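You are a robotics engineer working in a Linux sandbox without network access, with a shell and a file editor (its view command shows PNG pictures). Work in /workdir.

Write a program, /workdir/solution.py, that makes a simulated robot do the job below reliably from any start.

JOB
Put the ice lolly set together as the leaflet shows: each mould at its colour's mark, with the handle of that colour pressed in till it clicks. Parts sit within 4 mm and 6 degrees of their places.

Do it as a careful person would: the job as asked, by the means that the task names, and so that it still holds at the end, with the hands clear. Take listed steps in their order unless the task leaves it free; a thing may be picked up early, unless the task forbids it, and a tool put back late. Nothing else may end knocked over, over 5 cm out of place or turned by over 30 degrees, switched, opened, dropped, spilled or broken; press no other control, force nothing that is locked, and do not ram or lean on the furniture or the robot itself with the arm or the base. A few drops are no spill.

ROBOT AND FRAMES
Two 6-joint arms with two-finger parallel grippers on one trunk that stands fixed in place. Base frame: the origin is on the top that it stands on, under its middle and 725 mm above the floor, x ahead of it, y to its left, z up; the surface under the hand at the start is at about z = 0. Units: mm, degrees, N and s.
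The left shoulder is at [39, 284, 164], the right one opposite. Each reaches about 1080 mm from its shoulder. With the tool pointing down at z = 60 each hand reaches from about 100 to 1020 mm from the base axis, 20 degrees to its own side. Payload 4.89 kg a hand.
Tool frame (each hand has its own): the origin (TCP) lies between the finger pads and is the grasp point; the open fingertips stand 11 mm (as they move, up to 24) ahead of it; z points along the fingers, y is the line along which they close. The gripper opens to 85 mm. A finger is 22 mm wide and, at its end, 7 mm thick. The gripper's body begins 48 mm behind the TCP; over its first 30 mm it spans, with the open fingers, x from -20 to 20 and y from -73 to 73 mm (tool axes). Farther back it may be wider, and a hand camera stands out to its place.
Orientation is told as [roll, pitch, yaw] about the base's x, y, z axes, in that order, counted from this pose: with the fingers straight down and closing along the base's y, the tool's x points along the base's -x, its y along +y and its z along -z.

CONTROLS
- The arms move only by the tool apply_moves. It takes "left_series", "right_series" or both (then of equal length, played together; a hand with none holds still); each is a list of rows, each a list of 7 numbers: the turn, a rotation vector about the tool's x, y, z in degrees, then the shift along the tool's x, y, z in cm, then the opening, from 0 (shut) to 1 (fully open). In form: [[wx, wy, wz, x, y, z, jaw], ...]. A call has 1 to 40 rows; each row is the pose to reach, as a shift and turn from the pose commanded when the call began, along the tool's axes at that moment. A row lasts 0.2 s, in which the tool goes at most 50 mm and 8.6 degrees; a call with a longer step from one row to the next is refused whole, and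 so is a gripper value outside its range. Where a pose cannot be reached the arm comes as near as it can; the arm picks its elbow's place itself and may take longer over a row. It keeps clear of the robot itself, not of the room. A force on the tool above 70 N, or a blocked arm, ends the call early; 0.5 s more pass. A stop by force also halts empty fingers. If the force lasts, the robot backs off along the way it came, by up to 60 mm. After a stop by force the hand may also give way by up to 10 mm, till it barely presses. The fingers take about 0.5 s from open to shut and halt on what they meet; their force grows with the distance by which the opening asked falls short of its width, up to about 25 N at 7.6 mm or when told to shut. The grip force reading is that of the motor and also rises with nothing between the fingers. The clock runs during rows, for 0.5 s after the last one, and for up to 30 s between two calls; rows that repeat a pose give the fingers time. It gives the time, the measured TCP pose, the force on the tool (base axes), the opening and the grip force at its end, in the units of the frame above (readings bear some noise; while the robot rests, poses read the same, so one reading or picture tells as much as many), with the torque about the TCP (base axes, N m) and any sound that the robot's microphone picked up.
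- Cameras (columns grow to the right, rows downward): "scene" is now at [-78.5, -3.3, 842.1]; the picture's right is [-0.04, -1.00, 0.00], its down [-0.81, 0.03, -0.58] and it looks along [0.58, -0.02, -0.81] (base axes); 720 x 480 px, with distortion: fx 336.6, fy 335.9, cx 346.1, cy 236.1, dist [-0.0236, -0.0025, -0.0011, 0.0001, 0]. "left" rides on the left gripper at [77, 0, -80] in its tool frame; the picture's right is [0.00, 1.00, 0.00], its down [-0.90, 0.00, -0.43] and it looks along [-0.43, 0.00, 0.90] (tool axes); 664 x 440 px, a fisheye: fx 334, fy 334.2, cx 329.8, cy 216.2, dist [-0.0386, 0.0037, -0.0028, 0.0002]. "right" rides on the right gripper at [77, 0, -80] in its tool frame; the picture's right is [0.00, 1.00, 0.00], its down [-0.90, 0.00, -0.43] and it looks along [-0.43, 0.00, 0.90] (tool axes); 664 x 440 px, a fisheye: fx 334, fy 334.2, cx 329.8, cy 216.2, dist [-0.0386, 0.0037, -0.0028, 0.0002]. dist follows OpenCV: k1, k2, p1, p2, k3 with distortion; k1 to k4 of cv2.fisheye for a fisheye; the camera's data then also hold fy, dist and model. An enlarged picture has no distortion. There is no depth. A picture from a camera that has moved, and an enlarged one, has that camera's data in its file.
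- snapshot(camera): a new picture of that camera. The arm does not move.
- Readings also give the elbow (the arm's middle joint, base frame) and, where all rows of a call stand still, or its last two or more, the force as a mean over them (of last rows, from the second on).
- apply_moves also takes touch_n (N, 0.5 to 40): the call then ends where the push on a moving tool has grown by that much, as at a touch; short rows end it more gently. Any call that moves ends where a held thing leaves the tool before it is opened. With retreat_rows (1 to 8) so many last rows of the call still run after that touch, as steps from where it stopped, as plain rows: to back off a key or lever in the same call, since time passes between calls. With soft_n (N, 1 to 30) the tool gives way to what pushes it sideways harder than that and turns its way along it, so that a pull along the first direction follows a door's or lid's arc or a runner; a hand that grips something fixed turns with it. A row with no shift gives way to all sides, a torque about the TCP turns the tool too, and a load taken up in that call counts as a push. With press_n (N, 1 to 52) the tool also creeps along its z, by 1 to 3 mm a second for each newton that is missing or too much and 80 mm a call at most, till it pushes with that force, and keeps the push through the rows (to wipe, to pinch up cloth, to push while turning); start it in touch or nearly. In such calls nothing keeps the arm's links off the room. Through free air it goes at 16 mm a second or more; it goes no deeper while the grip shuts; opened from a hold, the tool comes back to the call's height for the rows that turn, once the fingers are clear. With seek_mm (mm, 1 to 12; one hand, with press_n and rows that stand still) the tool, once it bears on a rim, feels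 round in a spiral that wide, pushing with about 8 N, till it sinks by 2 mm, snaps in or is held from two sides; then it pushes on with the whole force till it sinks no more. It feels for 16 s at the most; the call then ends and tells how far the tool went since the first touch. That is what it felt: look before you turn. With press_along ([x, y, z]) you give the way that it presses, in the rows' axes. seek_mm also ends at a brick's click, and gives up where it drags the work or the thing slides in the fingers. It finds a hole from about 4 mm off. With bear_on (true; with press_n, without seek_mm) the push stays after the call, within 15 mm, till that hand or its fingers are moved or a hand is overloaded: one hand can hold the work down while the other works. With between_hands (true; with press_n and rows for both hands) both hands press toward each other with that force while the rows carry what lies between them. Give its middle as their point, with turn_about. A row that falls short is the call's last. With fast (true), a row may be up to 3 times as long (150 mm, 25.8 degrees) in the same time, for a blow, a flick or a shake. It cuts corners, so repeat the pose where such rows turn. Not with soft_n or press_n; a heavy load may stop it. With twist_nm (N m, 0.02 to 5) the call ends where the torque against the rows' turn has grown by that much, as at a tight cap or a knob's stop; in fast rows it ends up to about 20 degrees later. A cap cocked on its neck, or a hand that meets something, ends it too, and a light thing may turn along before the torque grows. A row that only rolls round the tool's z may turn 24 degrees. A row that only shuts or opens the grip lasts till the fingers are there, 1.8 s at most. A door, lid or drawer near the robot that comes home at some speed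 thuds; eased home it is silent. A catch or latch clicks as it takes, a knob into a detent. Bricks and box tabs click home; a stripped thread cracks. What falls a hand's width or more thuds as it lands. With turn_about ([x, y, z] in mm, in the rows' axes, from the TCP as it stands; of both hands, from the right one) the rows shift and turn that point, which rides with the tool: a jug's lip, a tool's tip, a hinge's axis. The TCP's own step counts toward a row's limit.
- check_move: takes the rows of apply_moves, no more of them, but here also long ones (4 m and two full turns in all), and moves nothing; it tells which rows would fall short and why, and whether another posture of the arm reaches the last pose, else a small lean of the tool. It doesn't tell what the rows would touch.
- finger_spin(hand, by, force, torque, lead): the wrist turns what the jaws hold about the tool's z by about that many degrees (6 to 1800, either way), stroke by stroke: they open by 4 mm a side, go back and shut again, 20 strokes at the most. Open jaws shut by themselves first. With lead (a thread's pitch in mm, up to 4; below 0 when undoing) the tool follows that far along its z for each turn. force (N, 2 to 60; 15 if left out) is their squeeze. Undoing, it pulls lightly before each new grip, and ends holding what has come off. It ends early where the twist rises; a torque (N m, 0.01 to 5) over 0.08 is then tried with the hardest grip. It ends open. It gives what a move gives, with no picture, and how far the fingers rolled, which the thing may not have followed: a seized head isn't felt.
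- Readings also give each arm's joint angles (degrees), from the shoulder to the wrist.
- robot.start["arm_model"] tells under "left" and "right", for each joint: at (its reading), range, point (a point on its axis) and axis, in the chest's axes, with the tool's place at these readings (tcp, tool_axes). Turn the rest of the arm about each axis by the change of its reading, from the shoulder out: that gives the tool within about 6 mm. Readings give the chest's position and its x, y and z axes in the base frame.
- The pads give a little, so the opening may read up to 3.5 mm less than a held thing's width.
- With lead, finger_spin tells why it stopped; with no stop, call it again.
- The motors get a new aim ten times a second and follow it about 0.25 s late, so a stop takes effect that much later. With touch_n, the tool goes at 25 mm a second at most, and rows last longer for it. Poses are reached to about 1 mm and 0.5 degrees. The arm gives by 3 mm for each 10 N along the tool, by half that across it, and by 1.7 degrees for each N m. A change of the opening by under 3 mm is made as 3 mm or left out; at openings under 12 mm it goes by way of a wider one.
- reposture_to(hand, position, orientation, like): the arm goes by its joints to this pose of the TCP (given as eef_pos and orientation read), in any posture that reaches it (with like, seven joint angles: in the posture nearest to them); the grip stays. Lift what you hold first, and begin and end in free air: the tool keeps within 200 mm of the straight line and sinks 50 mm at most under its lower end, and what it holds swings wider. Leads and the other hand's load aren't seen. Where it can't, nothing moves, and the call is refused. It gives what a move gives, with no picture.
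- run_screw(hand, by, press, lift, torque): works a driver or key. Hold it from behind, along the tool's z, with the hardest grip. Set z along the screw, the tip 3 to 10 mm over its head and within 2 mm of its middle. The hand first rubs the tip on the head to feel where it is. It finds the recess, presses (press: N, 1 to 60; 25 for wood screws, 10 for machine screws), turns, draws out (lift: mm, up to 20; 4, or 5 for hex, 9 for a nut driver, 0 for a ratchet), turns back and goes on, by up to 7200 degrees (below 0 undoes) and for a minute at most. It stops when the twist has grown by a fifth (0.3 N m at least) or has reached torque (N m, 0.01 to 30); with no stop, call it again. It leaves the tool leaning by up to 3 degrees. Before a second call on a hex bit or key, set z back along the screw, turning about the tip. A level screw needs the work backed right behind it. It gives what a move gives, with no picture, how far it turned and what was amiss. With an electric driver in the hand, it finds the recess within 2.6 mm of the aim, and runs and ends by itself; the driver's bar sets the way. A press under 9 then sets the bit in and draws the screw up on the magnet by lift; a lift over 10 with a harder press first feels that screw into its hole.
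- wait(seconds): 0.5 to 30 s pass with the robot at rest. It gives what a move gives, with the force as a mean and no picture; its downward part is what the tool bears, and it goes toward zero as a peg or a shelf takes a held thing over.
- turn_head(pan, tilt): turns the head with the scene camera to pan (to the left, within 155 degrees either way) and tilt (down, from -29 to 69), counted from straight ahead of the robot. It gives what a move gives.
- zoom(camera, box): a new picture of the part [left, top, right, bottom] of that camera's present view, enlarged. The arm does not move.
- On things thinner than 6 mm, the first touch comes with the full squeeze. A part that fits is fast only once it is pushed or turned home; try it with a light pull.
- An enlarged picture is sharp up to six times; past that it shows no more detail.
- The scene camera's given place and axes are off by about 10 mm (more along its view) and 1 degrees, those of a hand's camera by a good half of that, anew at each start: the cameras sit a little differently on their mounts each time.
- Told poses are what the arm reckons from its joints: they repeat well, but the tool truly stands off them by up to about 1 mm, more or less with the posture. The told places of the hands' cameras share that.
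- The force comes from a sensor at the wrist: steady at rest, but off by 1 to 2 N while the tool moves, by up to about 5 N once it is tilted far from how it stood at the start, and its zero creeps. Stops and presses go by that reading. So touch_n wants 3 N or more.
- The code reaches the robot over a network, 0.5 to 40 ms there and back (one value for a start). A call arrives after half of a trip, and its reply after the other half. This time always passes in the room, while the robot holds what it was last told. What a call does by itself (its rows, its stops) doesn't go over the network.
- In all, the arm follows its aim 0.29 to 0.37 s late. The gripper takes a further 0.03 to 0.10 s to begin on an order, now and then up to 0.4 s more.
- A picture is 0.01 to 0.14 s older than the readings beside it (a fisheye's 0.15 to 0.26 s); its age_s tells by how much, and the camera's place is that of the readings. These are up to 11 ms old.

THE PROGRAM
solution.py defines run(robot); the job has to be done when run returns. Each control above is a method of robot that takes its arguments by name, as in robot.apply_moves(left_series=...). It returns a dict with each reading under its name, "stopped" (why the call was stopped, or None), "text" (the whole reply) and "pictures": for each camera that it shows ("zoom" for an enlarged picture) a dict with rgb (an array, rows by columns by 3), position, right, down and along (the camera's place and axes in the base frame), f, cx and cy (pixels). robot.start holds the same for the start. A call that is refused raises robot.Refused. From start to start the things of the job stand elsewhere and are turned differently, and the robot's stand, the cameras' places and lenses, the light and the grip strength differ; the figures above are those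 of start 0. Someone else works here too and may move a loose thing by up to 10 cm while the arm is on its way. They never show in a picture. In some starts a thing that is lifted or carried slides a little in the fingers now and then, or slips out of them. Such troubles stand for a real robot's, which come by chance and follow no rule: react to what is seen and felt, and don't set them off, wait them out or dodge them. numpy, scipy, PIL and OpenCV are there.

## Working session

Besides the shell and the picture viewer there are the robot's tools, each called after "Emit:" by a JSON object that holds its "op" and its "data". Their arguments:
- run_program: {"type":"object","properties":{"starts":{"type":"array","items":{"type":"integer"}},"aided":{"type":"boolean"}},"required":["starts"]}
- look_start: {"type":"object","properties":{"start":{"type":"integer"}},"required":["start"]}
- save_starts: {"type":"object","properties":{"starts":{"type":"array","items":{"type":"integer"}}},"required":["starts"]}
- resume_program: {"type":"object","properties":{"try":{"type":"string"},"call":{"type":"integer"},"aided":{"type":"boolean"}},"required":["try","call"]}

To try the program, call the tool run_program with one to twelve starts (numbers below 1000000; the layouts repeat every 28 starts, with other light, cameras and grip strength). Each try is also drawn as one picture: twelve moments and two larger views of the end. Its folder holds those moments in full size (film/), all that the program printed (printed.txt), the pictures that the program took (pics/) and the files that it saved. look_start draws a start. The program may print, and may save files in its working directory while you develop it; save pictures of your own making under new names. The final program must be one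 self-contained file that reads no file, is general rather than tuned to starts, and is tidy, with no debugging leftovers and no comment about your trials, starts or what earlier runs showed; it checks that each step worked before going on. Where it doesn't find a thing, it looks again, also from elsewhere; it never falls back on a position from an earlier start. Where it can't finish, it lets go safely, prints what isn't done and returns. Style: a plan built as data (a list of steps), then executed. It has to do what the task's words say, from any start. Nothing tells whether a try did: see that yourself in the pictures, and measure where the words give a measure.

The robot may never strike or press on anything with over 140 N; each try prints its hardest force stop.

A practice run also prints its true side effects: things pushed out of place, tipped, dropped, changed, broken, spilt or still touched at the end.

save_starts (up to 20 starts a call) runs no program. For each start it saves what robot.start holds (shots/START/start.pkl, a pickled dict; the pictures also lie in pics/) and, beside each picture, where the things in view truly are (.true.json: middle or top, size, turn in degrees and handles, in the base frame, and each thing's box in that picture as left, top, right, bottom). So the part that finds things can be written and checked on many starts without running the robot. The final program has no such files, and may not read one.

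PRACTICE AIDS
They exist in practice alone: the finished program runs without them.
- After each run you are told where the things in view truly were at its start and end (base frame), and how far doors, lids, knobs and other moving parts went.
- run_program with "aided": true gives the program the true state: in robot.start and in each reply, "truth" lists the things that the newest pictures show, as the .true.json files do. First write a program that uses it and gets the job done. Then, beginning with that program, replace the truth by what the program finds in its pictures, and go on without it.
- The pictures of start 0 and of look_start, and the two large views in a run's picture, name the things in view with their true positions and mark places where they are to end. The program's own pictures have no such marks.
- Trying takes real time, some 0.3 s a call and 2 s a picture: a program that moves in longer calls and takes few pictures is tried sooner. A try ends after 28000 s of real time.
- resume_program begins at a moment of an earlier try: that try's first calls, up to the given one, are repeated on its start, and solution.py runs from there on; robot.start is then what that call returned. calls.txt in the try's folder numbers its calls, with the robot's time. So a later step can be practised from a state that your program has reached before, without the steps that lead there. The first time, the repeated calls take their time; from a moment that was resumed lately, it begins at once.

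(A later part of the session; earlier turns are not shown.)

```bash
cd /workdir && sed -n 1,520p solution.py
```

```text
"""Puts the ice lolly set together: frame on the stand, moulds at their marks, handles clicked in."""
import re
from contextlib import contextmanager, suppress
from copy import copy
from dataclasses import dataclass, replace
from functools import cached_property, partial
from itertools import chain, islice, product

import cv2
import numpy as np
from scipy.linalg import block_diag
from scipy.ndimage import minimum_filter1d
from scipy.optimize import linear_sum_assignment
from scipy.spatial.transform import Rotation

X, Y, Z = np.eye(3)
COLOURS = ("red", "orange", "yellow", "green", "blue", "purple")

# Sizes of the set in mm; heights count from the table.
BOARD_TOP = 12.0
STAND_FLOOR, STAND_RIM, POST_TOP, PIN_TOP = 22.0, 30.0, 52.0, 66.0
FRAME_WAITING, FRAME_TOP, RACK_TOP = 30.0, 60.0, 66.0
RIM_OFFSET, PIN_OFFSET = 34.0, 168.0
SLOTS = 52.0 * (np.arange(6) - 2.5)
SHEET_HEIGHT, SHEET_FOOT, SHEET_LEAN = 303.0, 96.5, 30.0


class Trouble(Exception):
    """A step did not come out as it should; it may be tried again."""


class NoRoom(Trouble):
    """An arm has no free way to where it should go; it has not moved."""


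class NotFound(Trouble):
    """Things were looked for all over the table in vain."""

    def __init__(self, things):
        super().__init__("not found: " + ", ".join(map(str, things)))
        for thing in things:
            if not thing.assembled:
                thing.last_pose = None


class Lost(Trouble):
    """A thing is not where it was taken to be, and has to be looked for."""

    def __init__(self, thing, how):
        super().__init__(f"the {thing} {how}")
        thing.lose()


class Fumbled(Lost):
    """A grip on a thing has failed."""

    def __init__(self, thing, how):
        super().__init__(thing, how)
        thing.fumbles += 1


def unit(v):
    return v / np.maximum(np.linalg.norm(v, axis=-1, keepdims=True), 1e-9)


def dot(a, b):
    return np.sum(a * b, axis=-1)


def turn(rotvec_degrees):
    return Rotation.from_rotvec(rotvec_degrees, degrees=True).as_matrix()


def heading(degrees):
    a = np.radians(degrees)
    return np.stack([np.cos(a), np.sin(a), 0 * a], -1)


def angle(a, b):
    return np.degrees(np.arccos(np.clip(dot(unit(a), unit(b)), -1, 1)))


def upright_to(axis):
    """The shortest turn that takes Z to the axis."""
    pivot = np.cross(Z, axis)
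    return turn((unit(pivot) if np.linalg.norm(pivot) > 1e-6 else X) * angle(Z, axis))


@dataclass
class Pose:
    """A place and its axes (as columns), or a whole array of them."""
    p: np.ndarray
    R: np.ndarray

    def __mul__(self, other):
        return Pose(self.p + (self.R @ other.p[..., None])[..., 0], self.R @ other.R)

    def __getitem__(self, index):
        return Pose(self.p[index], self.R[index])

    def __len__(self):
        return len(self.p)

    @property
    def z(self):
        return self.R[..., 2]

    def inverse(self):
        back = np.swapaxes(self.R, -1, -2)
        return Pose(-(back @ self.p[..., None])[..., 0], back)

    def points(self, local):
        return np.asarray(local, float) @ np.swapaxes(self.R, -1, -2) + self.p[..., None, :]

    def local(self, points):
        return (points - self.p) @ self.R

    def at(self, *local):
        return self.p + self.R @ np.array(local, float)

    def shifted(self, by):
        p = self.p + by
        return Pose(p, np.broadcast_to(self.R, p.shape + (3,)))

    def nudged(self, step):
        return Pose(self.p + step[:3], turn(step[3:6]) @ self.R)


def stack(poses):
    return Pose(np.concatenate([q.p.reshape(-1, 3) for q in poses]),
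                np.concatenate([q.R.reshape(-1, 3, 3) for q in poses]))


def level(x, y, z, yaw):
    return Pose(np.array([x, y, z], float), turn(Z * yaw))


def yaw_of(pose):
    return np.degrees(np.arctan2(pose.R[1, 0], pose.R[0, 0]))


def tool_pose(p, along, closing):
    """The tool at p with its fingers along one direction, closing along another."""
    p, z, y = np.broadcast_arrays(p, unit(along), closing)
    y = unit(y - dot(y, z)[..., None] * z)
    return Pose(np.array(p, float), np.stack([np.cross(y, z), y, z], -1))


# ---------------------------------------------------------------- the things' shapes

class Block:
    """A box, perhaps with upright round holes (y, radius) along its middle."""

    def __init__(self, colour, centre, half, holes=(), R=np.eye(3)):
        self.colour, self.holes = colour, holes
        self.pose, self.half = Pose(np.array(centre, float), R), np.array(half, float)
        self.creases = [np.concatenate(part) for part in zip(*(np.broadcast_arrays(*c) for c in self.sample()))]

    def sample(self):
        """Points along the creases, each with the normals of the two faces that meet there."""
        for i, a, b in product(range(3), (-1, 1), (-1, 1)):
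            along, first, second = np.roll(np.eye(3), -i, 0)
            count = int(np.ceil(self.half[i] / 3))
            steps = ((np.arange(count) + 0.5) * 2 / count - 1)[:, None]
            yield (steps * along + a * first + b * second) * self.half, a * first, b * second
        for (y, radius), end in product(self.holes, (-1, 1)):
            yield circle(radius) * radius + y * Y + end * self.half[2] * Z, -circle(radius), end * Z

    def placed(self, pose):
        solid = copy(self)
        solid.pose = pose * self.pose
        return solid

    def excess(self, q):
        inside = [radius - np.hypot(q[:, 0], q[:, 1] - y) for y, radius in self.holes]
        return np.column_stack([np.abs(q) - self.half, *inside])

    def distance(self, points):
        excess = self.excess(self.pose.local(points))
        return np.linalg.norm(np.maximum(excess, 0), axis=-1) + np.minimum(excess.max(-1), 0)

    def span(self, eye, rays):
        ends = (np.array([-self.half, self.half])[:, None] - eye) / rays
        return ends.min(0).max(-1), ends.max(0).min(-1)

    def entry(self, eye, targets):
        """At which fraction of the way to each target the line of sight enters; infinite if it passes."""
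        eye = self.pose.local(eye)
        rays = self.pose.local(targets) - eye + 1e-9
        near, far = self.span(eye, rays)
        hit = (near < far) & (near > 0)
        for y, radius in self.holes:
            hit &= np.any([np.hypot(*(eye + t[:, None] * rays - y * Y).T[:2]) > radius for t in (near, far)], 0)
        return np.where(hit, near, np.inf)

    def contour(self, eye):
        """Points of the outline as seen from the eye, with the way that leads out of it."""
        points, first, second = self.creases
        sight = points - eye
        out = unit(np.cross(np.cross(first, second), sight))
        grazed = dot(first, sight) * dot(second, sight) < 0
        return points[grazed], (out * np.sign(dot(out, first + second))[:, None])[grazed]


class Rod(Block):
    """An upright cylinder."""

    def __init__(self, colour, radius, foot, top, x=0.0, y=0.0):
        super().__init__(colour, (x, y, (foot + top) / 2), (radius, radius, (top - foot) / 2))

    def sample(self):
        for end in (-1, 1):
            yield (circle(self.half[0]) + end * Z) * self.half, circle(self.half[0]), end * Z

    def excess(self, q):
        return np.stack([np.hypot(q[..., 0], q[..., 1]), np.abs(q[..., 2])], -1) - self.half[1:]

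    def span(self, eye, rays):
        near, far = super().span(eye, rays)
        a, b, c = dot(rays[:, :2], rays[:, :2]), rays[:, :2] @ eye[:2], eye[:2] @ eye[:2] - self.half[0] ** 2
        root = np.sqrt(np.maximum(b * b - a * c, 0))
        return np.maximum(near, (-b - root) / a), np.minimum(far, (-b + root) / a)

    def contour(self, eye):
        points, out = super().contour(eye)
        radius, half, away = self.half[0], self.half[2], np.hypot(*eye[:2])
        if away < 1.3 * radius or half < 4:
            return points, out
        sides = heading(np.degrees(np.arctan2(eye[1], eye[0]) + np.arccos(radius / away) * np.array([-1, 1])))
        heights = np.linspace(-half, half, int(half * away / np.linalg.norm(eye)) + 2)[1:-1]
        flanks = (radius * sides[:, None] + heights[:, None] * Z).reshape(-1, 3)
        return np.vstack([points, flanks]), np.vstack([out, np.repeat(sides, len(heights), 0)])


def circle(radius):
    return heading(np.linspace(0, 360, int(2.5 * radius), endpoint=False))


@dataclass(eq=False)
class Thing:
    """A rigid thing; its pose is None as long as it is not known."""
    kind: str
    colour: str
    solids: list
    pose: Pose = None
    last_pose: Pose = None
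    margin: float = 0.0
    assembled: bool = False
    clicked: bool = False
    fumbles: int = 0

    def __str__(self):
        return f"{self.colour} {self.kind}" if self.round else self.kind

    @property
    def round(self):
        return self.kind in ("mould", "handle")

    @cached_property
    def skin(self):
        return np.vstack([solid.pose.points(solid.creases[0]) for solid in self.solids])

    @cached_property
    def bounds(self):
        return np.c_[self.skin.min(0), self.skin.max(0)]

    @cached_property
    def coarse_skin(self):
        return self.skin[np.unique(np.round(self.skin / 9), axis=0, return_index=True)[1]]

    def lose(self):
        self.last_pose, self.pose = self.pose or self.last_pose, None

    def lying(self, toward):
        """A part's axis when it lies on its side; a handle then rests on its disc and its knob."""
        return unit(unit(toward * (1, 1, 0) + 1e-6) - 0.38 * Z * (self.kind == "handle"))

    def foot(self, pose):
        return pose.points(self.skin)[:, 2].min()

    def distance(self, points, limit):
        """The distance to each point, as far as it is under that point's limit."""
        local, result = self.pose.local(points), limit + self.margin
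        near = np.arange(len(points))
        for axis, (low, high) in enumerate(self.bounds):
            near = near[np.maximum(low - local[near, axis], local[near, axis] - high) < result[near]]
        for solid in self.solids if len(near) else ():
            result[near] = np.minimum(result[near], solid.distance(local[near]))
        return result - self.margin

    def entries(self, eye, targets):
        eye, targets = self.pose.local(eye), self.pose.local(targets)
        return [(solid.colour, solid.entry(eye, targets)) for solid in self.solids]

    def plan_view(self, local):
        """Where the thing shows its own colour from straight above."""
        entries = np.array([solid.entry(1e4 * Z, local.reshape(-1, 3)) for solid in self.solids])
        own = np.array([solid.colour == self.colour for solid in self.solids])
        return (np.isfinite(entries.min(0)) & own[entries.argmin(0)]).reshape(local.shape[:-1])

    def outline(self, pose, eye):
        """Points, outward ways and colours of the borders that the thing shows to the eye."""
        eye = pose.local(eye)
        contours = [(solid, *solid.contour(solid.pose.local(eye))) for solid in self.solids]
        points = np.vstack([solid.pose.points(points) for solid, points, _ in contours])
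        out = np.vstack([out @ solid.pose.R.T for solid, _, out in contours])
        colours = np.concatenate([[solid.colour] * len(out) for solid, _, out in contours])
        shown = colours != "other"
        for solid in self.solids:
            entry = solid.entry(eye, points + 0.3 * out)
            shown &= (entry > 0.99) & ((colours != solid.colour) | np.isinf(entry))
        return pose.points(points[shown]), out[shown] @ pose.R.T, colours[shown]


def new_board():
    """x points away from the robot; the handles' racks are toward +y."""
    solids = [Block("teal", (0, 0, BOARD_TOP / 2), (150, 340, BOARD_TOP / 2))]
    solids += [Block("other", (30, y, 39), (100, 13, 27)) for y in (235, 300)]
    solids += [Block("other", (-110, y, 19), (30, 6, 7)) for y in (-44, 164)]
    solids += [Rod("other", 23, BOARD_TOP, 24, x, y) for x in (-35, -110) for y in (-160, -230, -300)]
    return Thing("board", "teal", solids)


def new_keep_out():
    """The room behind the table's right end, where a door stands open, in the board's axes."""
    return Thing("keep-out", "other", [Block("other", (-750, -780, 450), (95, 400, 450))])


def new_stand():
    solids = [Block("white", (0, 0, STAND_FLOOR - 3.5), (36, 179, 3.5))]
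    for side in (-1, 1):
        solids += [Block("white", (side * RIM_OFFSET, 0, STAND_RIM - 4), (2, 179.5, 4)),
                   Rod("white", 9, STAND_FLOOR, POST_TOP, y=side * PIN_OFFSET),
                   Rod("white", 5, POST_TOP, PIN_TOP, y=side * PIN_OFFSET)]
    return Thing("stand", "white", solids, assembled=True)


def new_frame():
    holes = [(y, 18.5) for y in SLOTS] + [(y, 5.75) for y in (-PIN_OFFSET, PIN_OFFSET)]
    return Thing("frame", "white", [Block("white", (0, 0, 0), (25, 180, 4), holes)])


def new_mould(colour):
    """A tube with a chamfered foot and a dark mouth."""
    solids = [Rod(colour, 17.4, -34, 35.5), Rod(colour, 15.5, -36, -34), Rod("dark", 14.2, 35.5, 35.6)]
    return Thing("mould", colour, solids)


def new_handle(colour):
    """From the tip up: stick, plug, disc, neck and knob."""
    parts = (4.5, -42, 2), (13.6, 2, 8), (19.3, 8, 12), (7.5, 12, 42), (9, 35.5, 40)
    return Thing("handle", colour, [Rod(colour, *part) for part in parts])


def new_leaflet():
    """A sheet that faces +x and leans back on two ribs over a base plate."""
    up = turn(-Y * SHEET_LEAN)
    solids = [Block("white", SHEET_FOOT * X + up @ Z * SHEET_HEIGHT / 2, (1.5, 210, SHEET_HEIGHT / 2), R=up),
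              Block("white", (0, 0, 2), (SHEET_FOOT, 210, 2))]
    solids += [Block("other", (-40, y, 104), (20, 3, 104), R=turn(15 * Y)) for y in (-132, 132)]
    return Thing("leaflet", "white", solids)


def new_neck():
    """The robot's own pole with its bracket and head."""
    solids = [Rod("other", 52, 0, 30), Rod("other", 30, 0, 400), Block("other", (20, 0, 175), (45, 28, 25)),
              Rod("other", 70, 400, 750, x=-50), Rod("other", 100, 750, 950, x=-100)]
    return Thing("neck", "other", solids, level(0, 0, 0, 0))


# ---------------------------------------------------------------- the arm's shape

UPPER_ARM, FOREARM, WRIST_SIDE, WRIST_LINK, HAND_LENGTH = 425.0, 392.0, 134.0, 100.0, 242.0
JOINT_RANGE = np.array([[-100, 140], [-80, 100], [14, 156], [-55, 260], [30, 150], [-168, 168]])


def hand_balls(opening):
    """Balls (x, y, z, radius) in the tool frame that cover the gripper and its camera."""
    half, tip = opening / 2, 24 - 13 * (max(opening - 30, 0) / 75) ** 2
    balls = [(0, 0, z, 41) for z in (-95, -125, -155, -185)]
    balls += [(82, 0, -92, 25), (55, 0, -105, 14), (-45, 0, -92, 24), (-45, 0, -112, 24)]
    for s in (-1, 1):
        for x in (-6.5, 6.5):
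            balls += [(x, s * (half + 3.5), tip - 4.5, 5)]
            balls += [(x * 0.7, s * (half + 7), tip - back, 7.5) for back in (13, 23, 33)]
        balls += [(0, s * (half + 19), tip - 48, 16), (0, s * (half / 2 + 35), -50, 19),
                  (0, s * (half / 3 + 45), -72, 20), (0, s * 20, -66, 24)]
    return np.array(balls, float)


class Linkage:
    """One arm in its working posture: shoulder inward, elbow up."""

    def __init__(self, base):
        self.base = np.array(base, float)
        self.side = np.sign(self.base[1])

    def wrist_axes(self, p, z):
        reach = p - HAND_LENGTH * z - self.base
        radius = np.hypot(reach[..., 0], reach[..., 1])
        swing = np.degrees(np.arctan2(reach[..., 1], reach[..., 0])
                           + self.side * np.arcsin(WRIST_SIDE / np.maximum(radius, WRIST_SIDE)))
        link = unit(np.cross(z, heading(swing + 90)))
        return swing, radius, link, np.cross(link, z)

    def roll(self, pose):
        _, _, link, across = self.wrist_axes(pose.p, pose.z)
        return np.degrees(np.arctan2(-dot(pose.R[..., 0], across), -dot(pose.R[..., 0], link)))

    def rolled(self, p, z, roll):
        _, _, link, across = self.wrist_axes(p, z)
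        a = np.radians(roll)[..., None]
        return tool_pose(p, z, np.cos(a) * across - np.sin(a) * link)

    def line(self, a, b, step=12.0, twist=4.0):
        """Poses from a to b: a straight line that keeps the wrist within its stops."""
        rolls = self.roll(a), self.roll(b)

        def blend(t):
            p, z = (u + t[:, None] * (v - u) for u, v in ((a.p, b.p), (a.z, b.z)))
            return self.rolled(p, unit(z), rolls[0] + t * (rolls[1] - rolls[0]))

        t = np.linspace(0, 1, 41)
        R = blend(t).R
        turns = np.degrees(Rotation.from_matrix(np.swapaxes(R[:-1], 1, 2) @ R[1:]).magnitude())
        effort = np.r_[0, np.cumsum(np.maximum(turns / twist, np.linalg.norm(b.p - a.p) / 40 / step) + 1e-6)]
        return blend(np.interp(np.linspace(0, effort[-1], int(np.ceil(effort[-1])) + 1)[1:], effort, t))

    def solve(self, pose):
        """Joint angles, the room left to their limits, and the links as (end, end, radius)."""
        swing, radius, link, _ = self.wrist_axes(pose.p, pose.z)
        out, inward = heading(swing), heading(swing - 90 * self.side)
        centre = pose.p - HAND_LENGTH * pose.z
        wrist = centre - WRIST_LINK * link
        far, high = dot(wrist - self.base, out), wrist[..., 2] - self.base[2]
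        bend = np.arccos(np.clip((far ** 2 + high ** 2 - UPPER_ARM ** 2 - FOREARM ** 2)
                                 / (2 * UPPER_ARM * FOREARM), -1, 1))
        lean = np.arctan2(far, high) - np.arctan2(FOREARM * np.sin(bend), UPPER_ARM + FOREARM * np.cos(bend))
        elbow = self.base + UPPER_ARM * (np.sin(lean)[..., None] * out + np.cos(lean)[..., None] * Z)
        pitch = lean + bend + np.arctan2(link[..., 2], dot(link, out))
        joints = np.stack([-self.side * swing, *np.degrees([lean, bend, pitch]),
                           angle(pose.z, inward), self.roll(pose)], -1)
        slack = np.minimum(joints - JOINT_RANGE[:, 0], JOINT_RANGE[:, 1] - joints).min(-1)
        shoulder = self.base + 140 * inward
        edge = 43 * (inward + np.cos(lean)[..., None] * out - np.sin(lean)[..., None] * Z)
        links = [(shoulder, elbow + 140 * inward, 57), (shoulder + edge, elbow + 140 * inward + edge, 25),
                 (shoulder - 80 * inward, shoulder, 68),
                 (elbow + 148 * inward, elbow + 15 * inward, 66), (elbow + 7 * inward, wrist - 127 * inward, 44),
                 (wrist - 135 * inward, wrist, 48), (wrist - 20 * link, centre, 46),
                 (centre - 20 * pose.z, centre + 40 * pose.z, 45)]
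        return joints, np.minimum(slack, (radius - WRIST_SIDE - 25) / 2), links

    def tool_at(self, joints):
        """The tool's pose at these joint angles, with the last but one at a right angle."""
        swing, lean, bend, pitch, _, roll = joints
        out, inward = heading(-self.side * swing), heading(-self.side * (swing + 90))

        def leaning(degrees):
            return np.sin(np.radians(degrees)) * out + np.cos(np.radians(degrees)) * Z

        link, z = leaning(90 + lean + bend - pitch), leaning(180 + lean + bend - pitch)
        p = (self.base + UPPER_ARM * leaning(lean) + FOREARM * leaning(lean + bend)
             + WRIST_SIDE * inward + WRIST_LINK * link + HAND_LENGTH * z)
        return tool_pose(p, z, turn(-z * roll) @ np.cross(link, z))


# ---------------------------------------------------------------- seeing

HUES = {"red": (0, 17), "orange": (28, 12), "yellow": (56, 14), "green": (122, 30),
        "teal": (177, 26), "blue": (219, 19), "purple": (280, 32)}
BOARD_TINT = np.array([0.66, 1, 1.015])
REST_LEVELS = np.array([0.0, BOARD_TOP, STAND_FLOOR, 46, FRAME_TOP, RACK_TOP, 94])


def ramp(value, low, high):
    return np.clip((value - low) / (high - low), 0, 1)


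def freely(mm, degrees):
    """A spread: the likely motions of a thing as columns of shift and turn."""
    return np.diag([mm, mm, mm, degrees, degrees, degrees])


def sliding(mm, degrees=0):
    return np.diag([mm, mm, 0, 0, 0, degrees])


def slipping(thing, tool):
    """The spread of a part between the pads: it may sink and swing, and a handle may roll on its knob."""
    pivots = [tool.R[:, 1], tool.R[:, 0] * (thing.kind == "handle")]
    swings = [np.r_[np.radians(np.cross(pivot, -36 * thing.pose.z)), pivot] for pivot in pivots]
    return 4 * np.column_stack([np.r_[Z, 0 * Z], *swings])


def grid(span, step):
    steps = np.arange(-span, span + step / 2, step)
    return np.array([(x, y, 0.0) for x in steps for y in steps])


class Camera:
    """A camera and how it truly sits on its mount."""

    def __init__(self, name):
        self.name, self.mount, self.gains, self.calibrated = name, level(0, 0, 0, 0), 1.0, False


class View:
    """One undistorted picture, where it was taken from, and the balls that covered the robot then."""

    def __init__(self, picture, camera, robot_balls):
        self.camera, self.robot_balls = camera, robot_balls
        self.told = tool_pose(*(np.array(picture[key], float) for key in ("position", "along", "down")))
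        self.f, self.centre = picture["f"], np.array([picture["cx"], picture["cy"]])
        self.rgb = cv2.GaussianBlur(np.asarray(picture["rgb"], np.float32) / 255, (0, 0), 0.8)
        self.maps = {}

    @property
    def pose(self):
        return self.told * self.camera.mount
```

View /workdir/runs/032_start700014/film.png

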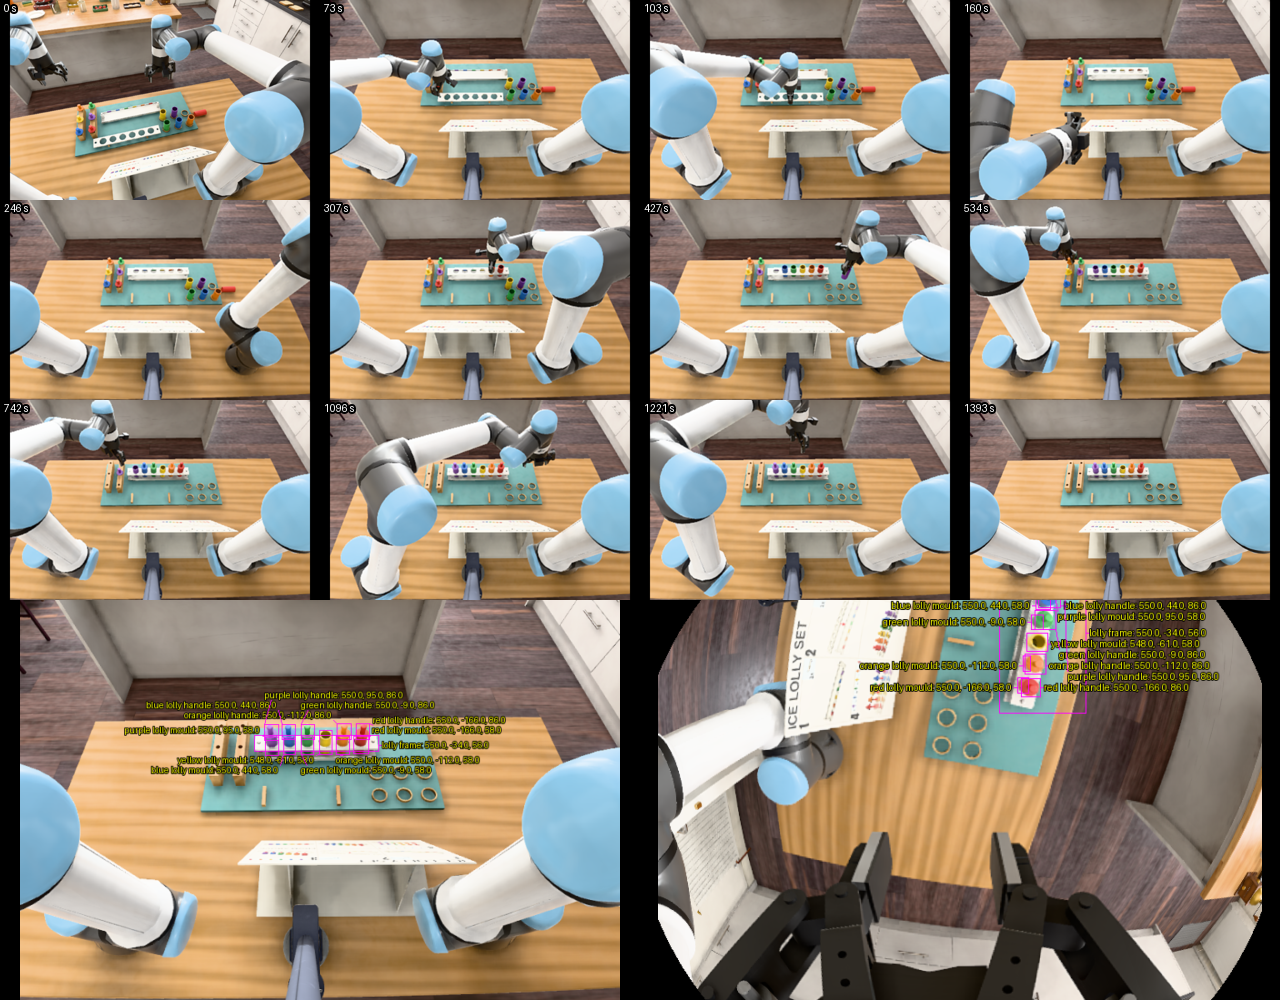

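```bash
cd /workdir && ls runs/032_start700014 runs/032_start700014/film; ls runs/032_start700014/pics | wc -l; cat runs/032_start700014/printed.txt; cut -c1-170 runs/032_start700014/calls.txt | grep -n -i -E "left the|thud|slip|click" | head -30; head -c 600 runs/032_start700014/calls.txt
```

```text
runs/032_start700014:
calls.txt
film
film.png
pics
printed.txt
solution.py

runs/032_start700014/film:
00_0s.png
01_73s.png
02_103s.png
03_160s.png
04_246s.png
05_307s.png
06_427s.png
07_534s.png
08_742s.png
09_1096s.png
10_1221s.png
11_1393s.png
314
yellow handle clicked in: the yellow handle slipped out of the fingers
yellow handle clicked in: the yellow handle is not between the fingers
yellow handle clicked in: the yellow handle cannot be reached by either hand
yellow handle clicked in: the yellow handle is not where it was
yellow handle clicked in: not found: yellow handle
yellow handle clicked in: not found: yellow handle
Not done: yellow handle clicked in; look the set over
1 1.3 s turn_head
2 1.3 s zoom
3 5.9 s apply_moves
4 5.9 s zoom
5 14.4 s apply_moves
6 14.4 s zoom
7 21.8 s apply_moves
8 21.9 s zoom
9 25.7 s apply_moves
10 29.0 s apply_moves
11 29.0 s zoom
12 31.0 s apply_moves
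13 31.1 s zoom
14 63.9 s apply_moves
15 72.6 s apply_moves
16 72.6 s zoom
17 77.8 s apply_moves
18 77.9 s zoom
19 88.0 s apply_moves
20 88.1 s zoom
21 96.0 s apply_moves
22 97.5 s apply_moves
23 97.5 s zoom
24 99.4 s apply_moves
25 100.5 s apply_moves
26 103.0 s apply_moves
27 104.9 s apply_moves
28 106.7 s apply_moves
29 108.8 s apply_moves
30 108.9 s zoom
31 110.9 s apply_moves
32 
```

```bash
cd /workdir && cat src/50_job.py
```

```text
# ---------------------------------------------------------------- the job

WHOLE_VIEW, TABLE_VIEW = [0, 0, 720, 480], [110, 80, 610, 413]
WIDE_VIEW, CLOSE_VIEW = [62, 0, 602, 358], [112, 0, 552, 290]
HAND_CAMERA, CLEAR_SIGHT = np.array([77.0, 0, -80]), unit(np.array([-0.22, 0, 1]))
SURVEY_SPOTS = ((0, 220, 270), (-30, 60, 230), (-30, -120, 260), (-40, -300, 310))
SEARCH_SPOTS = ((0, 0), (0, 300), (0, -300), (-230, 0), (-200, -450), (-200, 450), (50, -560), (50, 560))


class Job:
    def __init__(self, robot):
        self.robot, self.scene, self.head = robot, Scene(), Camera("scene")
        left, right = self.arms = [Arm(robot, side, self.scene) for side in ("left", "right")]
        left.other, right.other = right, left
        self.slots, self.leaflet_home = {}, None

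    # Looking

    def look(self, camera, box=CLOSE_VIEW):
        picture = self.robot.zoom(camera=camera.name, box=box)["pictures"]["zoom"]
        balls = np.vstack([np.column_stack(arm.balls(arm.pose, arm.width)[:2]) for arm in self.arms])
        balls[:, 3] += 5 * (balls[:, 3] > 10)
        apart = np.linalg.norm(balls[:, :3] - picture["position"], axis=1) > balls[:, 3] + 25
        view = View(picture, camera, balls[apart])
        if self.scene.board.pose:
            view.balance(self.scene.board.pose)
        return view

    def look_at(self, arm, target, distance, earlier=(), box=WIDE_VIEW):
        """A view of the target, as a list of one, from as new a side as the arm allows; empty if it allows none."""
        leans = [Z * 0] + [heading(yaw) * tilt for tilt in (20, 40) for yaw in range(0, 360, 45)]
        R = stack([tool_pose(0 * Z, turn(lean) @ -Z, heading(np.arange(0, 360, 30))) for lean in leans]).R
        poses = Pose(target - R @ (HAND_CAMERA + distance * CLEAR_SIGHT), R)
        costs = angle(poses.z, -Z) / 15
        for view in earlier:
            costs += 6 * np.exp(-angle(R[..., 1], view.pose.R[:, 0]) / 50)
            costs += 6 * np.exp(-angle(R @ CLEAR_SIGHT, target - view.pose.p) / 20)
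        try:
            arm.travel_to_best(poses, costs)
        except NoRoom:
            return []
        return [self.look(arm.camera, box)]

    def find_flat(self, views, thing, heights, guesses=(), rolls=(0,)):
        """Looks for the frame or the stand anywhere at these heights and at the guesses, rolled about its length."""
        scene = self.scene
        patterns = (scene.flat_guess(view, thing, height, scene.board.pose.p) for view in views for height in heights)
        rolled = [place * Pose(0 * Z, turn(roll * Y)) for roll, place in product(rolls, chain(patterns, guesses))]
        spread = freely(10, 8) if thing is scene.frame else sliding(20, 4)
        found = scene.settle(views, thing, rolled, spread, (10, 6, 3, 2), 0.4)
        if found:
            scene.find_ends(views, thing)
        return found

    def find_board(self):
        """Starts afresh and tells the head's view in which board and frame show."""
        scene, board = self.scene, self.scene.board
        for pan, box in ((0, TABLE_VIEW), (0, WHOLE_VIEW), (-35, WHOLE_VIEW), (35, WHOLE_VIEW)):
            for thing in scene.things:
                thing.pose = None
            self.head.mount = self.arms[0].camera.mount = level(0, 0, 0, 0)
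            self.robot.turn_head(pan=pan, tilt=60)
            view = self.look(self.head, box)
            guess = partial(scene.flat_guess, view, board, 10, 450 * X, span=720, cell=8.0)
            rough = guess()
            view.balance(rough)
            if (scene.sight_frame(view, rough.p)
                    and scene.settle([view], board, [guess().shifted(-10 * Z)], sliding(20, 4), (20, 12, 8, 4), 0.2)):
                return view
            self.withdraw()
        raise Trouble("the board is not to be seen")

    def find_leaflet(self, views):
        scene, leaflet = self.scene, self.scene.leaflet
        if leaflet.pose and scene.settle(views, leaflet, [leaflet.pose], sliding(10, 2), (12, 6, 3), 0.8):
            return
        guesses = [scene.board.pose * level(-300, y, 0, yaw) for y in (-200, 0, 200) for yaw in range(-45, 46, 5)]
        fits = []
        for guess in filter(None, [leaflet.pose] + scene.match(views, leaflet, guesses, grid(120, 10))[:4]):
            leaflet.pose = guess
            scene.adjust(views, {leaflet: sliding(20, 5)}, (20, 10, 5, 3))
            fits.append(leaflet.pose)
        leaflet.pose, best = None, scene.match(views, leaflet, fits, grid(10, 10))[:1]
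        if not scene.settle(views, leaflet, best, sliding(10, 2), (12, 6, 3), 0.3):
            raise Trouble("the leaflet is not to be seen")

    def find_set(self, views):
        """Finds the stand again with what is assembled on it; a missed member that is not there counts as loose."""
        scene, (whole, places) = self.scene, self.scene.assembly()
        missed = [thing for thing in places if thing.pose is None and thing is not scene.stand]
        for thing in places:
            thing.lose()
        if not scene.settle(views, whole, [whole.last_pose], sliding(3, 0.5), (5, 3, 2), 0.75):
            turned = [whole.last_pose * level(0, 0, 0, yaw) for yaw in range(-40, 41, 4)]
            near = [whole.last_pose] + scene.match(views[-1:], whole, turned, grid(120, 6))[:3]
            if not self.find_flat(views, whole, (0,), near):
                return
        for thing, place in places.items():
            thing.pose = whole.pose * place
        for thing in missed:
            if not scene.settle(views, thing, [thing.pose], sliding(1), (3, 1.5), 0.3):
                thing.assembled = False
                thing.lose()

    def find_loose(self, views, thing):
        """Looks for a part or the frame where it was, then anywhere; a part has to show to a hand's camera."""
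        scene, before = self.scene, [thing.last_pose] if thing.last_pose else []
        if thing.round:
            if not scene.settle(views, thing, before, sliding(3), (4, 2), 0.65):
                scene.find_part(views, thing)
            if thing.pose and scene.support([view for view in views if view.camera is not self.head], thing) > 0.5:
                scene.tell_ends(views, thing)
            else:
                thing.pose = None
        elif thing is scene.frame:
            on_stand = [self.goal(thing).shifted(rise * Z) for rise in (0, 14) if scene.stand.pose]
            self.find_flat(views, thing, (25, FRAME_TOP - 4), before + on_stand, (0, -25, 25, -50, 50))

    def search(self, things):
        """Looks for those not known: from the head, and with a hand where they were and then all over the table."""
        scene, views = self.scene, []

        def missing():
            return [thing for thing in scene.things if thing.pose is None and (thing in things or thing.assembled)]

        spots = [thing.last_pose.p for thing in missing()[:2] if thing.last_pose]
        for spot in spots + [scene.board.pose.at(x, y, 0) for x, y in SEARCH_SPOTS]:
            for arm in [arm for arm in self.arms if missing() and (arm.camera.calibrated or scene.stand.pose)]:
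                self.use(arm)
                new = self.look_at(arm, spot * (1, 1, 0) + 20 * Z, 330, views[-1:])
                if new:
                    views = views[-2:] + new
                    seen = [self.look(self.head, TABLE_VIEW)] + views
                    if any(thing.assembled for thing in missing()):
                        self.find_set(seen)
                    for thing in missing() if scene.stand.pose else ():
                        self.find_loose(seen, thing)
                    break
        if missing():
            raise NotFound(missing())

    def catch_up(self):
        """Glances over the table from the head, and looks for whatever is no longer where it was."""
        scene, view = self.scene, self.look(self.head, TABLE_VIEW)
        moved = [thing for thing in scene.known(scene.board)
                 if scene.shows(view, thing) and scene.support([view], thing) < 0.15]
        if scene.leaflet in moved or scene.leaflet.pose is None:
            self.arms[0].park()
            self.find_leaflet([self.look(self.head, TABLE_VIEW)])
        for thing in moved:
            if thing is not scene.leaflet:
                thing.lose()
        self.search(moved)

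    def examine(self, arm, thing, views):
        """Measures the thing from close by, and from more sides unless it simply stands."""
        scene = self.scene
        if not thing.round:
            if not scene.settle(views, thing, [thing.pose], freely(5, 2), (6, 3, 1.5, 1)):
                raise Lost(thing, "is not where it was")
            return
        if not scene.follow_part(views, thing):
            raise Lost(thing, "is not where it was")
        if thing.pose.z[2] < 0.5 or not scene.comes_to_rest(views, thing):
            for _ in range(2):
                views += self.look_at(arm, thing.pose.p, 200, views, CLOSE_VIEW)
            scene.adjust(views, {thing: freely(8, 8)}, (8, 4, 2, 1.5))
            scene.comes_to_rest(views, thing)
        if not scene.tell_ends(views, thing):
            for end in (-1, 1):
                if end * thing.pose.z[2] > -0.5:
                    views += self.look_at(arm, thing.pose.at(0, 0, 90 * end), 170, views)
            scene.tell_ends(views, thing)

    # Handling

    def calibrate(self, arm, views):
        """Learns how a hand's camera sits, from these views of the set and from two close ones."""
        scene = self.scene
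        landmarks = [thing for thing in scene.known(scene.leaflet) if thing.pose.z[2] > 0.999]
        scene.adjust(views, dict.fromkeys(landmarks, sliding(0)), (14, 10, 6, 3), arm.camera)
        close = []
        for _ in range(2):
            close += self.look_at(arm, (scene.frame.pose or scene.stand.pose).at(0, 104, 4), 135, close, CLOSE_VIEW)
        scene.adjust(views + close, dict.fromkeys(landmarks[1:], sliding(2, 0.3)), (3, 2, 1), arm.camera)
        if scene.support(views + close, scene.stand) < 0.4:
            raise Trouble(f"the {arm.side} camera could not be calibrated")

    def use(self, arm):
        """Gives the table over to this arm."""
        if arm is not self.arms[0]:
            arm.other.park()
            self.arms.reverse()
        if not arm.camera.calibrated:
            views = []
            for y in (0, -100, -40):
                views += self.look_at(arm, self.scene.stand.pose.at(0, y, 20), 240, views)
            self.calibrate(arm, views or [self.look(arm.camera)])
            arm.camera.calibrated = True

    def anchor(self, thing):
        """What the thing sits on, and its place there."""
        if thing.kind == "handle":
            return self.scene.moulds[thing.colour], level(0, 0, 28, 0)
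        if thing.kind == "mould":
            return self.scene.frame, level(0, self.slots[thing.colour], 2, 0)
        return self.scene.stand, level(0, 0, FRAME_TOP - 4, 0)

    def goal(self, thing):
        base, place = self.anchor(thing)
        return base.pose * place

    def is_home(self, thing):
        goal = self.goal(thing)
        near = np.linalg.norm((thing.pose.p - goal.p) * (1, 1, 0.6)) < 3.5
        straight = angle(thing.pose.z, goal.z) < (6 if thing.round else 1.2)
        return near and straight and (thing.clicked or thing.kind != "handle")

    def choose(self, thing):
        """A transfer to the thing's place, if need be with the leaflet slid aside, or else to a handier spot."""
        scene, goal = self.scene, self.goal(thing)
        if not scene.vacant(thing, goal):
            raise Trouble(f"the place of the {thing} is taken")
        transfer = best_transfer(self.arms, thing, goal)
        if not transfer:
            blocked = [mould for mould in scene.known(thing) if mould.kind == "mould" and not self.is_home(mould)
                       and not best_transfer(self.arms, mould, self.goal(mould))]
            slide = best_clearing(scene, self.arms, [(part, self.goal(part)) for part in [thing] + blocked])
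            if slide:
                self.leaflet_home = self.leaflet_home or scene.leaflet.pose
                self.slide_leaflet(slide)
                transfer = best_transfer(self.arms, thing, goal)
        transfer = transfer or thing.round and best_relay(scene, self.arms, thing, goal)
        if not transfer:
            raise Fumbled(thing, "cannot be reached by either hand")
        return transfer

    def slide_leaflet(self, slide):
        arm, leaflet = slide.arm, self.scene.leaflet
        self.use(arm)
        arm.travel(slide.pick.shifted(-50 * slide.pick.z))
        arm.set_opening(35)
        if arm.lower(slide.pick, touch=4) > 5:
            raise Trouble("the fingers met something at the leaflet")
        arm.take(leaflet)
        arm.lower(slide.put, touch=12)
        arm.release()
        leaflet.pose = level(*leaflet.pose.p[:2], 0, yaw_of(leaflet.pose))
        arm.park()
        self.find_leaflet([self.look(self.head, TABLE_VIEW)])

    def pick_up(self, thing):
        """Lifts the thing and tells the transfer meant for it; None if it turns out to be in its place."""
        if thing.pose.z[2] < 0.9:
            views = self.look_at(self.arms[0], thing.pose.p, 230, box=CLOSE_VIEW)
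            if views:
                self.examine(self.arms[0], thing, views)
        how, transfer = handling(thing), self.choose(thing)
        for _ in range(3):
            arm = transfer.arm
            self.use(arm)
            arm.travel(transfer.pick.shifted(Z * 0.8 * how.lift))
            arm.set_opening(FULL_OPENING)
            self.examine(arm, thing, [self.look(arm.camera)])
            if self.is_home(thing):
                return None
            transfer = best_transfer([arm], thing, transfer.goal) or self.choose(thing)
            if transfer.arm is arm is self.arms[0] and not arm.parked:
                break
        else:
            raise Trouble(f"no steady plan for the {thing}")
        arm.set_opening(how.width + transfer.spare)
        arm.travel(transfer.pick.shifted(Z * 0.5 * how.lift))
        if arm.lower(transfer.pick, touch=6) > 3:
            raise Fumbled(thing, "is in the way of the fingers")
        arm.take(thing)
        arm.move(arm.pose.shifted(Z * how.lift), step=15)
        return transfer

    def aim(self, arm, goal):
        """The tool's pose that brings what it holds to the goal with the least turn."""
        thing = arm.held
        if thing.round:
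            goal = Pose(goal.p, thing.pose.R @ upright_to(goal.z @ thing.pose.R))
        elif dot(goal.R[:, 0], thing.pose.R[:, 0]) < 0:
            goal = goal * level(0, 0, 0, 180)
        return goal * arm.grasp.inverse()

    def check_grasp(self, arm):
        """Looks whether the held thing has slid in the fingers, and notes how it sits now."""
        scene, thing, views = self.scene, arm.held, [self.look(arm.camera)]
        before, ends = thing.pose, np.outer((-36, 10), Z)
        spread = slipping(thing, arm.pose) if thing.round else freely(4, 3)
        if not scene.settle(views, thing, [before], spread, (4, 2, 1), 0.6):
            tilts = grid(16, 8) * (0.8 * thing.round, 1.5, 0)
            swung = [arm.pose * Pose(0 * Z, turn(tilt)) * arm.grasp for tilt in tilts]
            guesses = [before.shifted(-Z * sag) for sag in (0, 8, 16)]
            guesses += scene.match(views, thing, swung, np.outer(np.arange(0, 26, 2), -Z))[:8]
            scene.settle(views, thing, guesses, spread, (4, 2, 1), 0.4)
        slide = np.linalg.norm((thing.pose.points(ends) - before.points(ends)) * (1, 1, 0.5), axis=1).max()
        if slide > 2.2 or not thing.round:
            arm.grasp = arm.pose.inverse() * thing.pose
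        thing.pose = arm.pose * arm.grasp
        return views

    def drive_home(self, arm, put):
        """Lowers the held thing, feeling for the hole if it lands on the rim; tells whether it may be let go."""
        thing, entry = arm.held, handling(arm.held).entry
        for _ in range(2):
            arm.move(put.shifted(Z * (entry + 12)), step=15)
        unloaded = arm.force
        short = arm.lower(put.shifted(-2 * Z), step=3) - 2
        if thing.kind != "handle":
            for options in ({}, {"seek_mm": 4}):
                if 0.6 * entry < arm.pose.p[2] - put.p[2] < entry + 6:
                    arm.press(10, **options)
        elif arm.can_press():
            if 3.2 < short < 11 and not thing.clicked:
                arm.press(22, seek_mm=4)
            for force in (22, 50):
                if not thing.clicked and arm.pose.p[2] - put.p[2] < 8:
                    arm.press(force)
        arm.ease_off(unloaded)
        return arm.pose.p[2] - put.p[2] < (20 if thing.kind == "handle" else 0.25 * entry)

    def seat(self, arm, put):
        """Brings the held thing into its place, lets go once it is in, and looks at the result."""
        scene, thing = self.scene, arm.held
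        lift, base = handling(thing).lift, scene.moulds[thing.colour] if thing.kind == "handle" else scene.stand
        aside = -70 * scene.board.pose.R[:, 0] * (thing is scene.frame)
        for _ in range(3):
            clear_view = np.outer((0, -25), unit(put.R[:, 0] * (1, 1, 0)))
            arm.travel_to_best(put.shifted(Z * lift + aside + clear_view), np.array([4, 0]))
            views = self.check_grasp(arm)
            hidden = not scene.shows(*views, base)
            if not (hidden or scene.settle(views, base, [base.pose], sliding(2, 0.2), (4, 2, 1), 0.35)):
                raise Lost(base, "is not where it was")
            if thing.kind == "mould":
                scene.frame.pose = self.goal(scene.frame)
                scene.trace_holes(views)
            put = self.aim(arm, self.goal(thing))
            arm.travel(put.shifted(Z * (lift - 5)))
            if self.drive_home(arm, put):
                break
            arm.move(arm.pose.shifted(Z * (put.p[2] + lift - arm.pose.p[2])), step=15)
        else:
            raise Trouble(f"the {thing} does not go in")
        arm.release()
        thing.pose = self.goal(thing)
        if thing.kind == "handle" and not thing.clicked:
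            thing.pose = thing.pose.shifted(4 * Z)
            return
        arm.travel(arm.pose.shifted(aside))
        views = [self.look(arm.camera)]
        seen = scene.settle(views, thing, [thing.pose], sliding(2, 0.2), (3, 1.5), 0.45)
        if thing.kind == "mould":
            scene.tell_ends(views, thing)
        if not (seen and self.is_home(thing)):
            raise Lost(thing, "does not sit in its place")

    def put_down(self, arm, put):
        arm.travel(put.shifted(Z * 50))
        arm.lower(put.shifted(-10 * Z), touch=5, step=3)
        arm.release()

    def recover(self):
        """Backs the working hand off, sets down what it still holds, and looks for what has gone astray."""
        arm, scene = self.arms[0], self.scene
        if not arm.held and arm.opening == 0:
            arm.set_opening(min(arm.width + RELEASE_SPARE, FULL_OPENING))
        if arm.pose.p[2] < 170:
            arm.lower(arm.pose.shifted(Z * (180 - arm.pose.p[2])), touch=25)
        if arm.held:
            thing = arm.held
            spots = [scene.board.pose * level(x, y, BOARD_TOP + 36, 0) for x, y in RELAY_SPOTS if thing.kind == "mould"]
            spot = next((spot for spot in spots if is_free(scene, [], thing, spot, 6)), arm.taken_at)
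            self.put_down(arm, self.aim(arm, spot))
        if self.slots:
            scene.stand.lose()
            self.search([thing for thing in scene.things if thing.last_pose and thing is not scene.leaflet])

    # Steps

    def survey(self):
        """Finds everything, and learns how the head's and the first hand's cameras sit."""
        scene, arm = self.scene, self.arms[0]
        board, stand, frame, leaflet = scene.board, scene.stand, scene.frame, scene.leaflet
        for each in self.arms:
            each.unfold()
        above = self.find_board()
        self.find_leaflet([above])
        scene.keep_out.pose, leaflet.margin, sighting = board.pose, 45, above.pose.local(frame.pose.p)

        views = self.look_at(arm, board.pose.at(0, 60, 20), 360)
        if not (views and scene.sight_frame(*views, board.pose.p) and self.find_flat(views, stand, (0,))):
            raise Trouble("the frame and the stand are not to be seen")
        scene.follow_hand(above, sighting, leaflet, board)
        landmarks = {board: sliding(15, 3), stand: sliding(0), frame: sliding(0), leaflet: sliding(15, 3)}
        scene.adjust([above], landmarks, (16, 10, 6, 3), self.head)
        self.find_leaflet([above] + views)
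        leaflet.margin = 15

        for x, y, distance in SURVEY_SPOTS:
            views += self.look_at(arm, board.pose.at(x, y, 30), distance, views)
        if len(views) < 3 or not scene.reconcile(views):
            raise Trouble("the views of the frame do not agree")
        scene.follow_hand(above, sighting, leaflet)
        scene.adjust([above] + views, landmarks, (12, 8, 4, 2), self.head)
        self.find_leaflet([above] + views)
        scene.keep_out.pose, leaflet.margin, arm.camera.calibrated = board.pose, 0, True

        for part in scene.parts:
            scene.find_part([above] + views, part)
        self.slots = scene.read_marks(views)
        arm.other.park()
        with suppress(NotFound):
            self.search(scene.parts)
        self.use(arm)
        self.calibrate(arm, views)
        arm.park()

    def fit(self, thing):
        """Brings the frame, a mould or a handle to its place."""
        self.catch_up()
        for _ in range(5):
            self.search([self.scene.frame, self.anchor(thing)[0], thing])
            transfer = not self.is_home(thing) and self.pick_up(thing)
            if not transfer:
                thing.assembled = True
                return
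            if np.linalg.norm(transfer.goal.p - self.goal(thing).p) < 10:
                self.seat(transfer.arm, transfer.put)
            else:
                transfer.arm.travel(transfer.put.shifted(Z * handling(thing).lift))
                self.check_grasp(transfer.arm)
                self.put_down(transfer.arm, self.aim(transfer.arm, transfer.goal))
        raise Trouble(f"the {thing} is still not home after several grips")

    def inspect(self):
        """Looks the whole set over from above, and puts right what is not in its place."""
        scene = self.scene
        self.search(scene.things)
        views = self.look_at(self.arms[0], scene.frame.pose.p, 300)
        self.arms[0].park()
        views.append(self.look(self.head, TABLE_VIEW))
        for handle in scene.handles.values():
            if not scene.settle(views, handle, [handle.pose], sliding(2), (3, 1.5), 0.4):
                handle.lose()
        for thing in [scene.frame] + scene.parts:
            if thing.pose is None or not self.is_home(thing):
                self.fit(thing)

    def restore_leaflet(self):
        """Slides the leaflet back if it had to make room, in stages where one grip does not serve all the way."""
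        leaflet, home = self.scene.leaflet, self.leaflet_home
        if home is None:
            return
        self.catch_up()
        for _ in range(4):
            away = leaflet.pose.p - home.p
            if np.linalg.norm(away) < 25:
                return
            slides = (best_transfer(self.arms, leaflet, home.shifted(rest * away)) for rest in (0, 0.3, 0.5, 0.7))
            slide = next(filter(None, slides), None)
            if not slide:
                break
            self.slide_leaflet(slide)
        raise Trouble("the leaflet is not back in its place")

    def withdraw(self):
        for arm in self.arms:
            arm.park()


# ---------------------------------------------------------------- the plan

FIND, FRAME, MOULDS, HANDLES, INSPECT, TIDY, WITHDRAW = range(7)
MOST_TRIES = 8


@dataclass(eq=False)
class Step:
    """Stages come in their order, the steps of one stage in any; a step is left out if one that it needs failed."""
    stage: int
    title: str
    action: callable
    needs: tuple = ()
    tries: int = 0


def make_plan(job):
    scene = job.scene
    find = Step(FIND, "find the parts and read the marks", job.survey)
    frame = Step(FRAME, "frame onto the stand's pins", partial(job.fit, scene.frame), (find,))
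    moulds = [Step(MOULDS, f"{mould} to its mark", partial(job.fit, mould), (frame,))
              for mould in scene.moulds.values()]
    handles = [Step(HANDLES, f"{handle} clicked in", partial(job.fit, handle), (its_mould,))
               for handle, its_mould in zip(scene.handles.values(), moulds)]
    return [find,
            frame,
            *moulds,
            Step(HANDLES, "leaflet back from where the moulds needed it", job.restore_leaflet),
            *handles,
            Step(INSPECT, "look the set over", job.inspect, tuple(handles)),
            Step(TIDY, "leaflet back in its place", job.restore_leaflet),
            Step(WITHDRAW, "hands clear", job.withdraw)]


def run(robot):
    job = Job(robot)
    todo, undone = make_plan(job), []
    while todo:
        step = min(todo, key=lambda step: (step.stage, step.tries // 2))
        if step.tries >= MOST_TRIES or any(need in undone for need in step.needs):
            undone.append(step)
            todo.remove(step)
            continue
        try:
            step.action()
            todo.remove(step)
        except (Trouble, robot.Refused) as trouble:
            print(f"{step.title}: {trouble}")
            step.tries += 3 if isinstance(trouble, NotFound) else 1
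            with suppress(Trouble, robot.Refused):
                job.recover()
    if undone:
        print("Not done:", "; ".join(step.title for step in undone))
    else:
        print("The lolly set is put together.")
```

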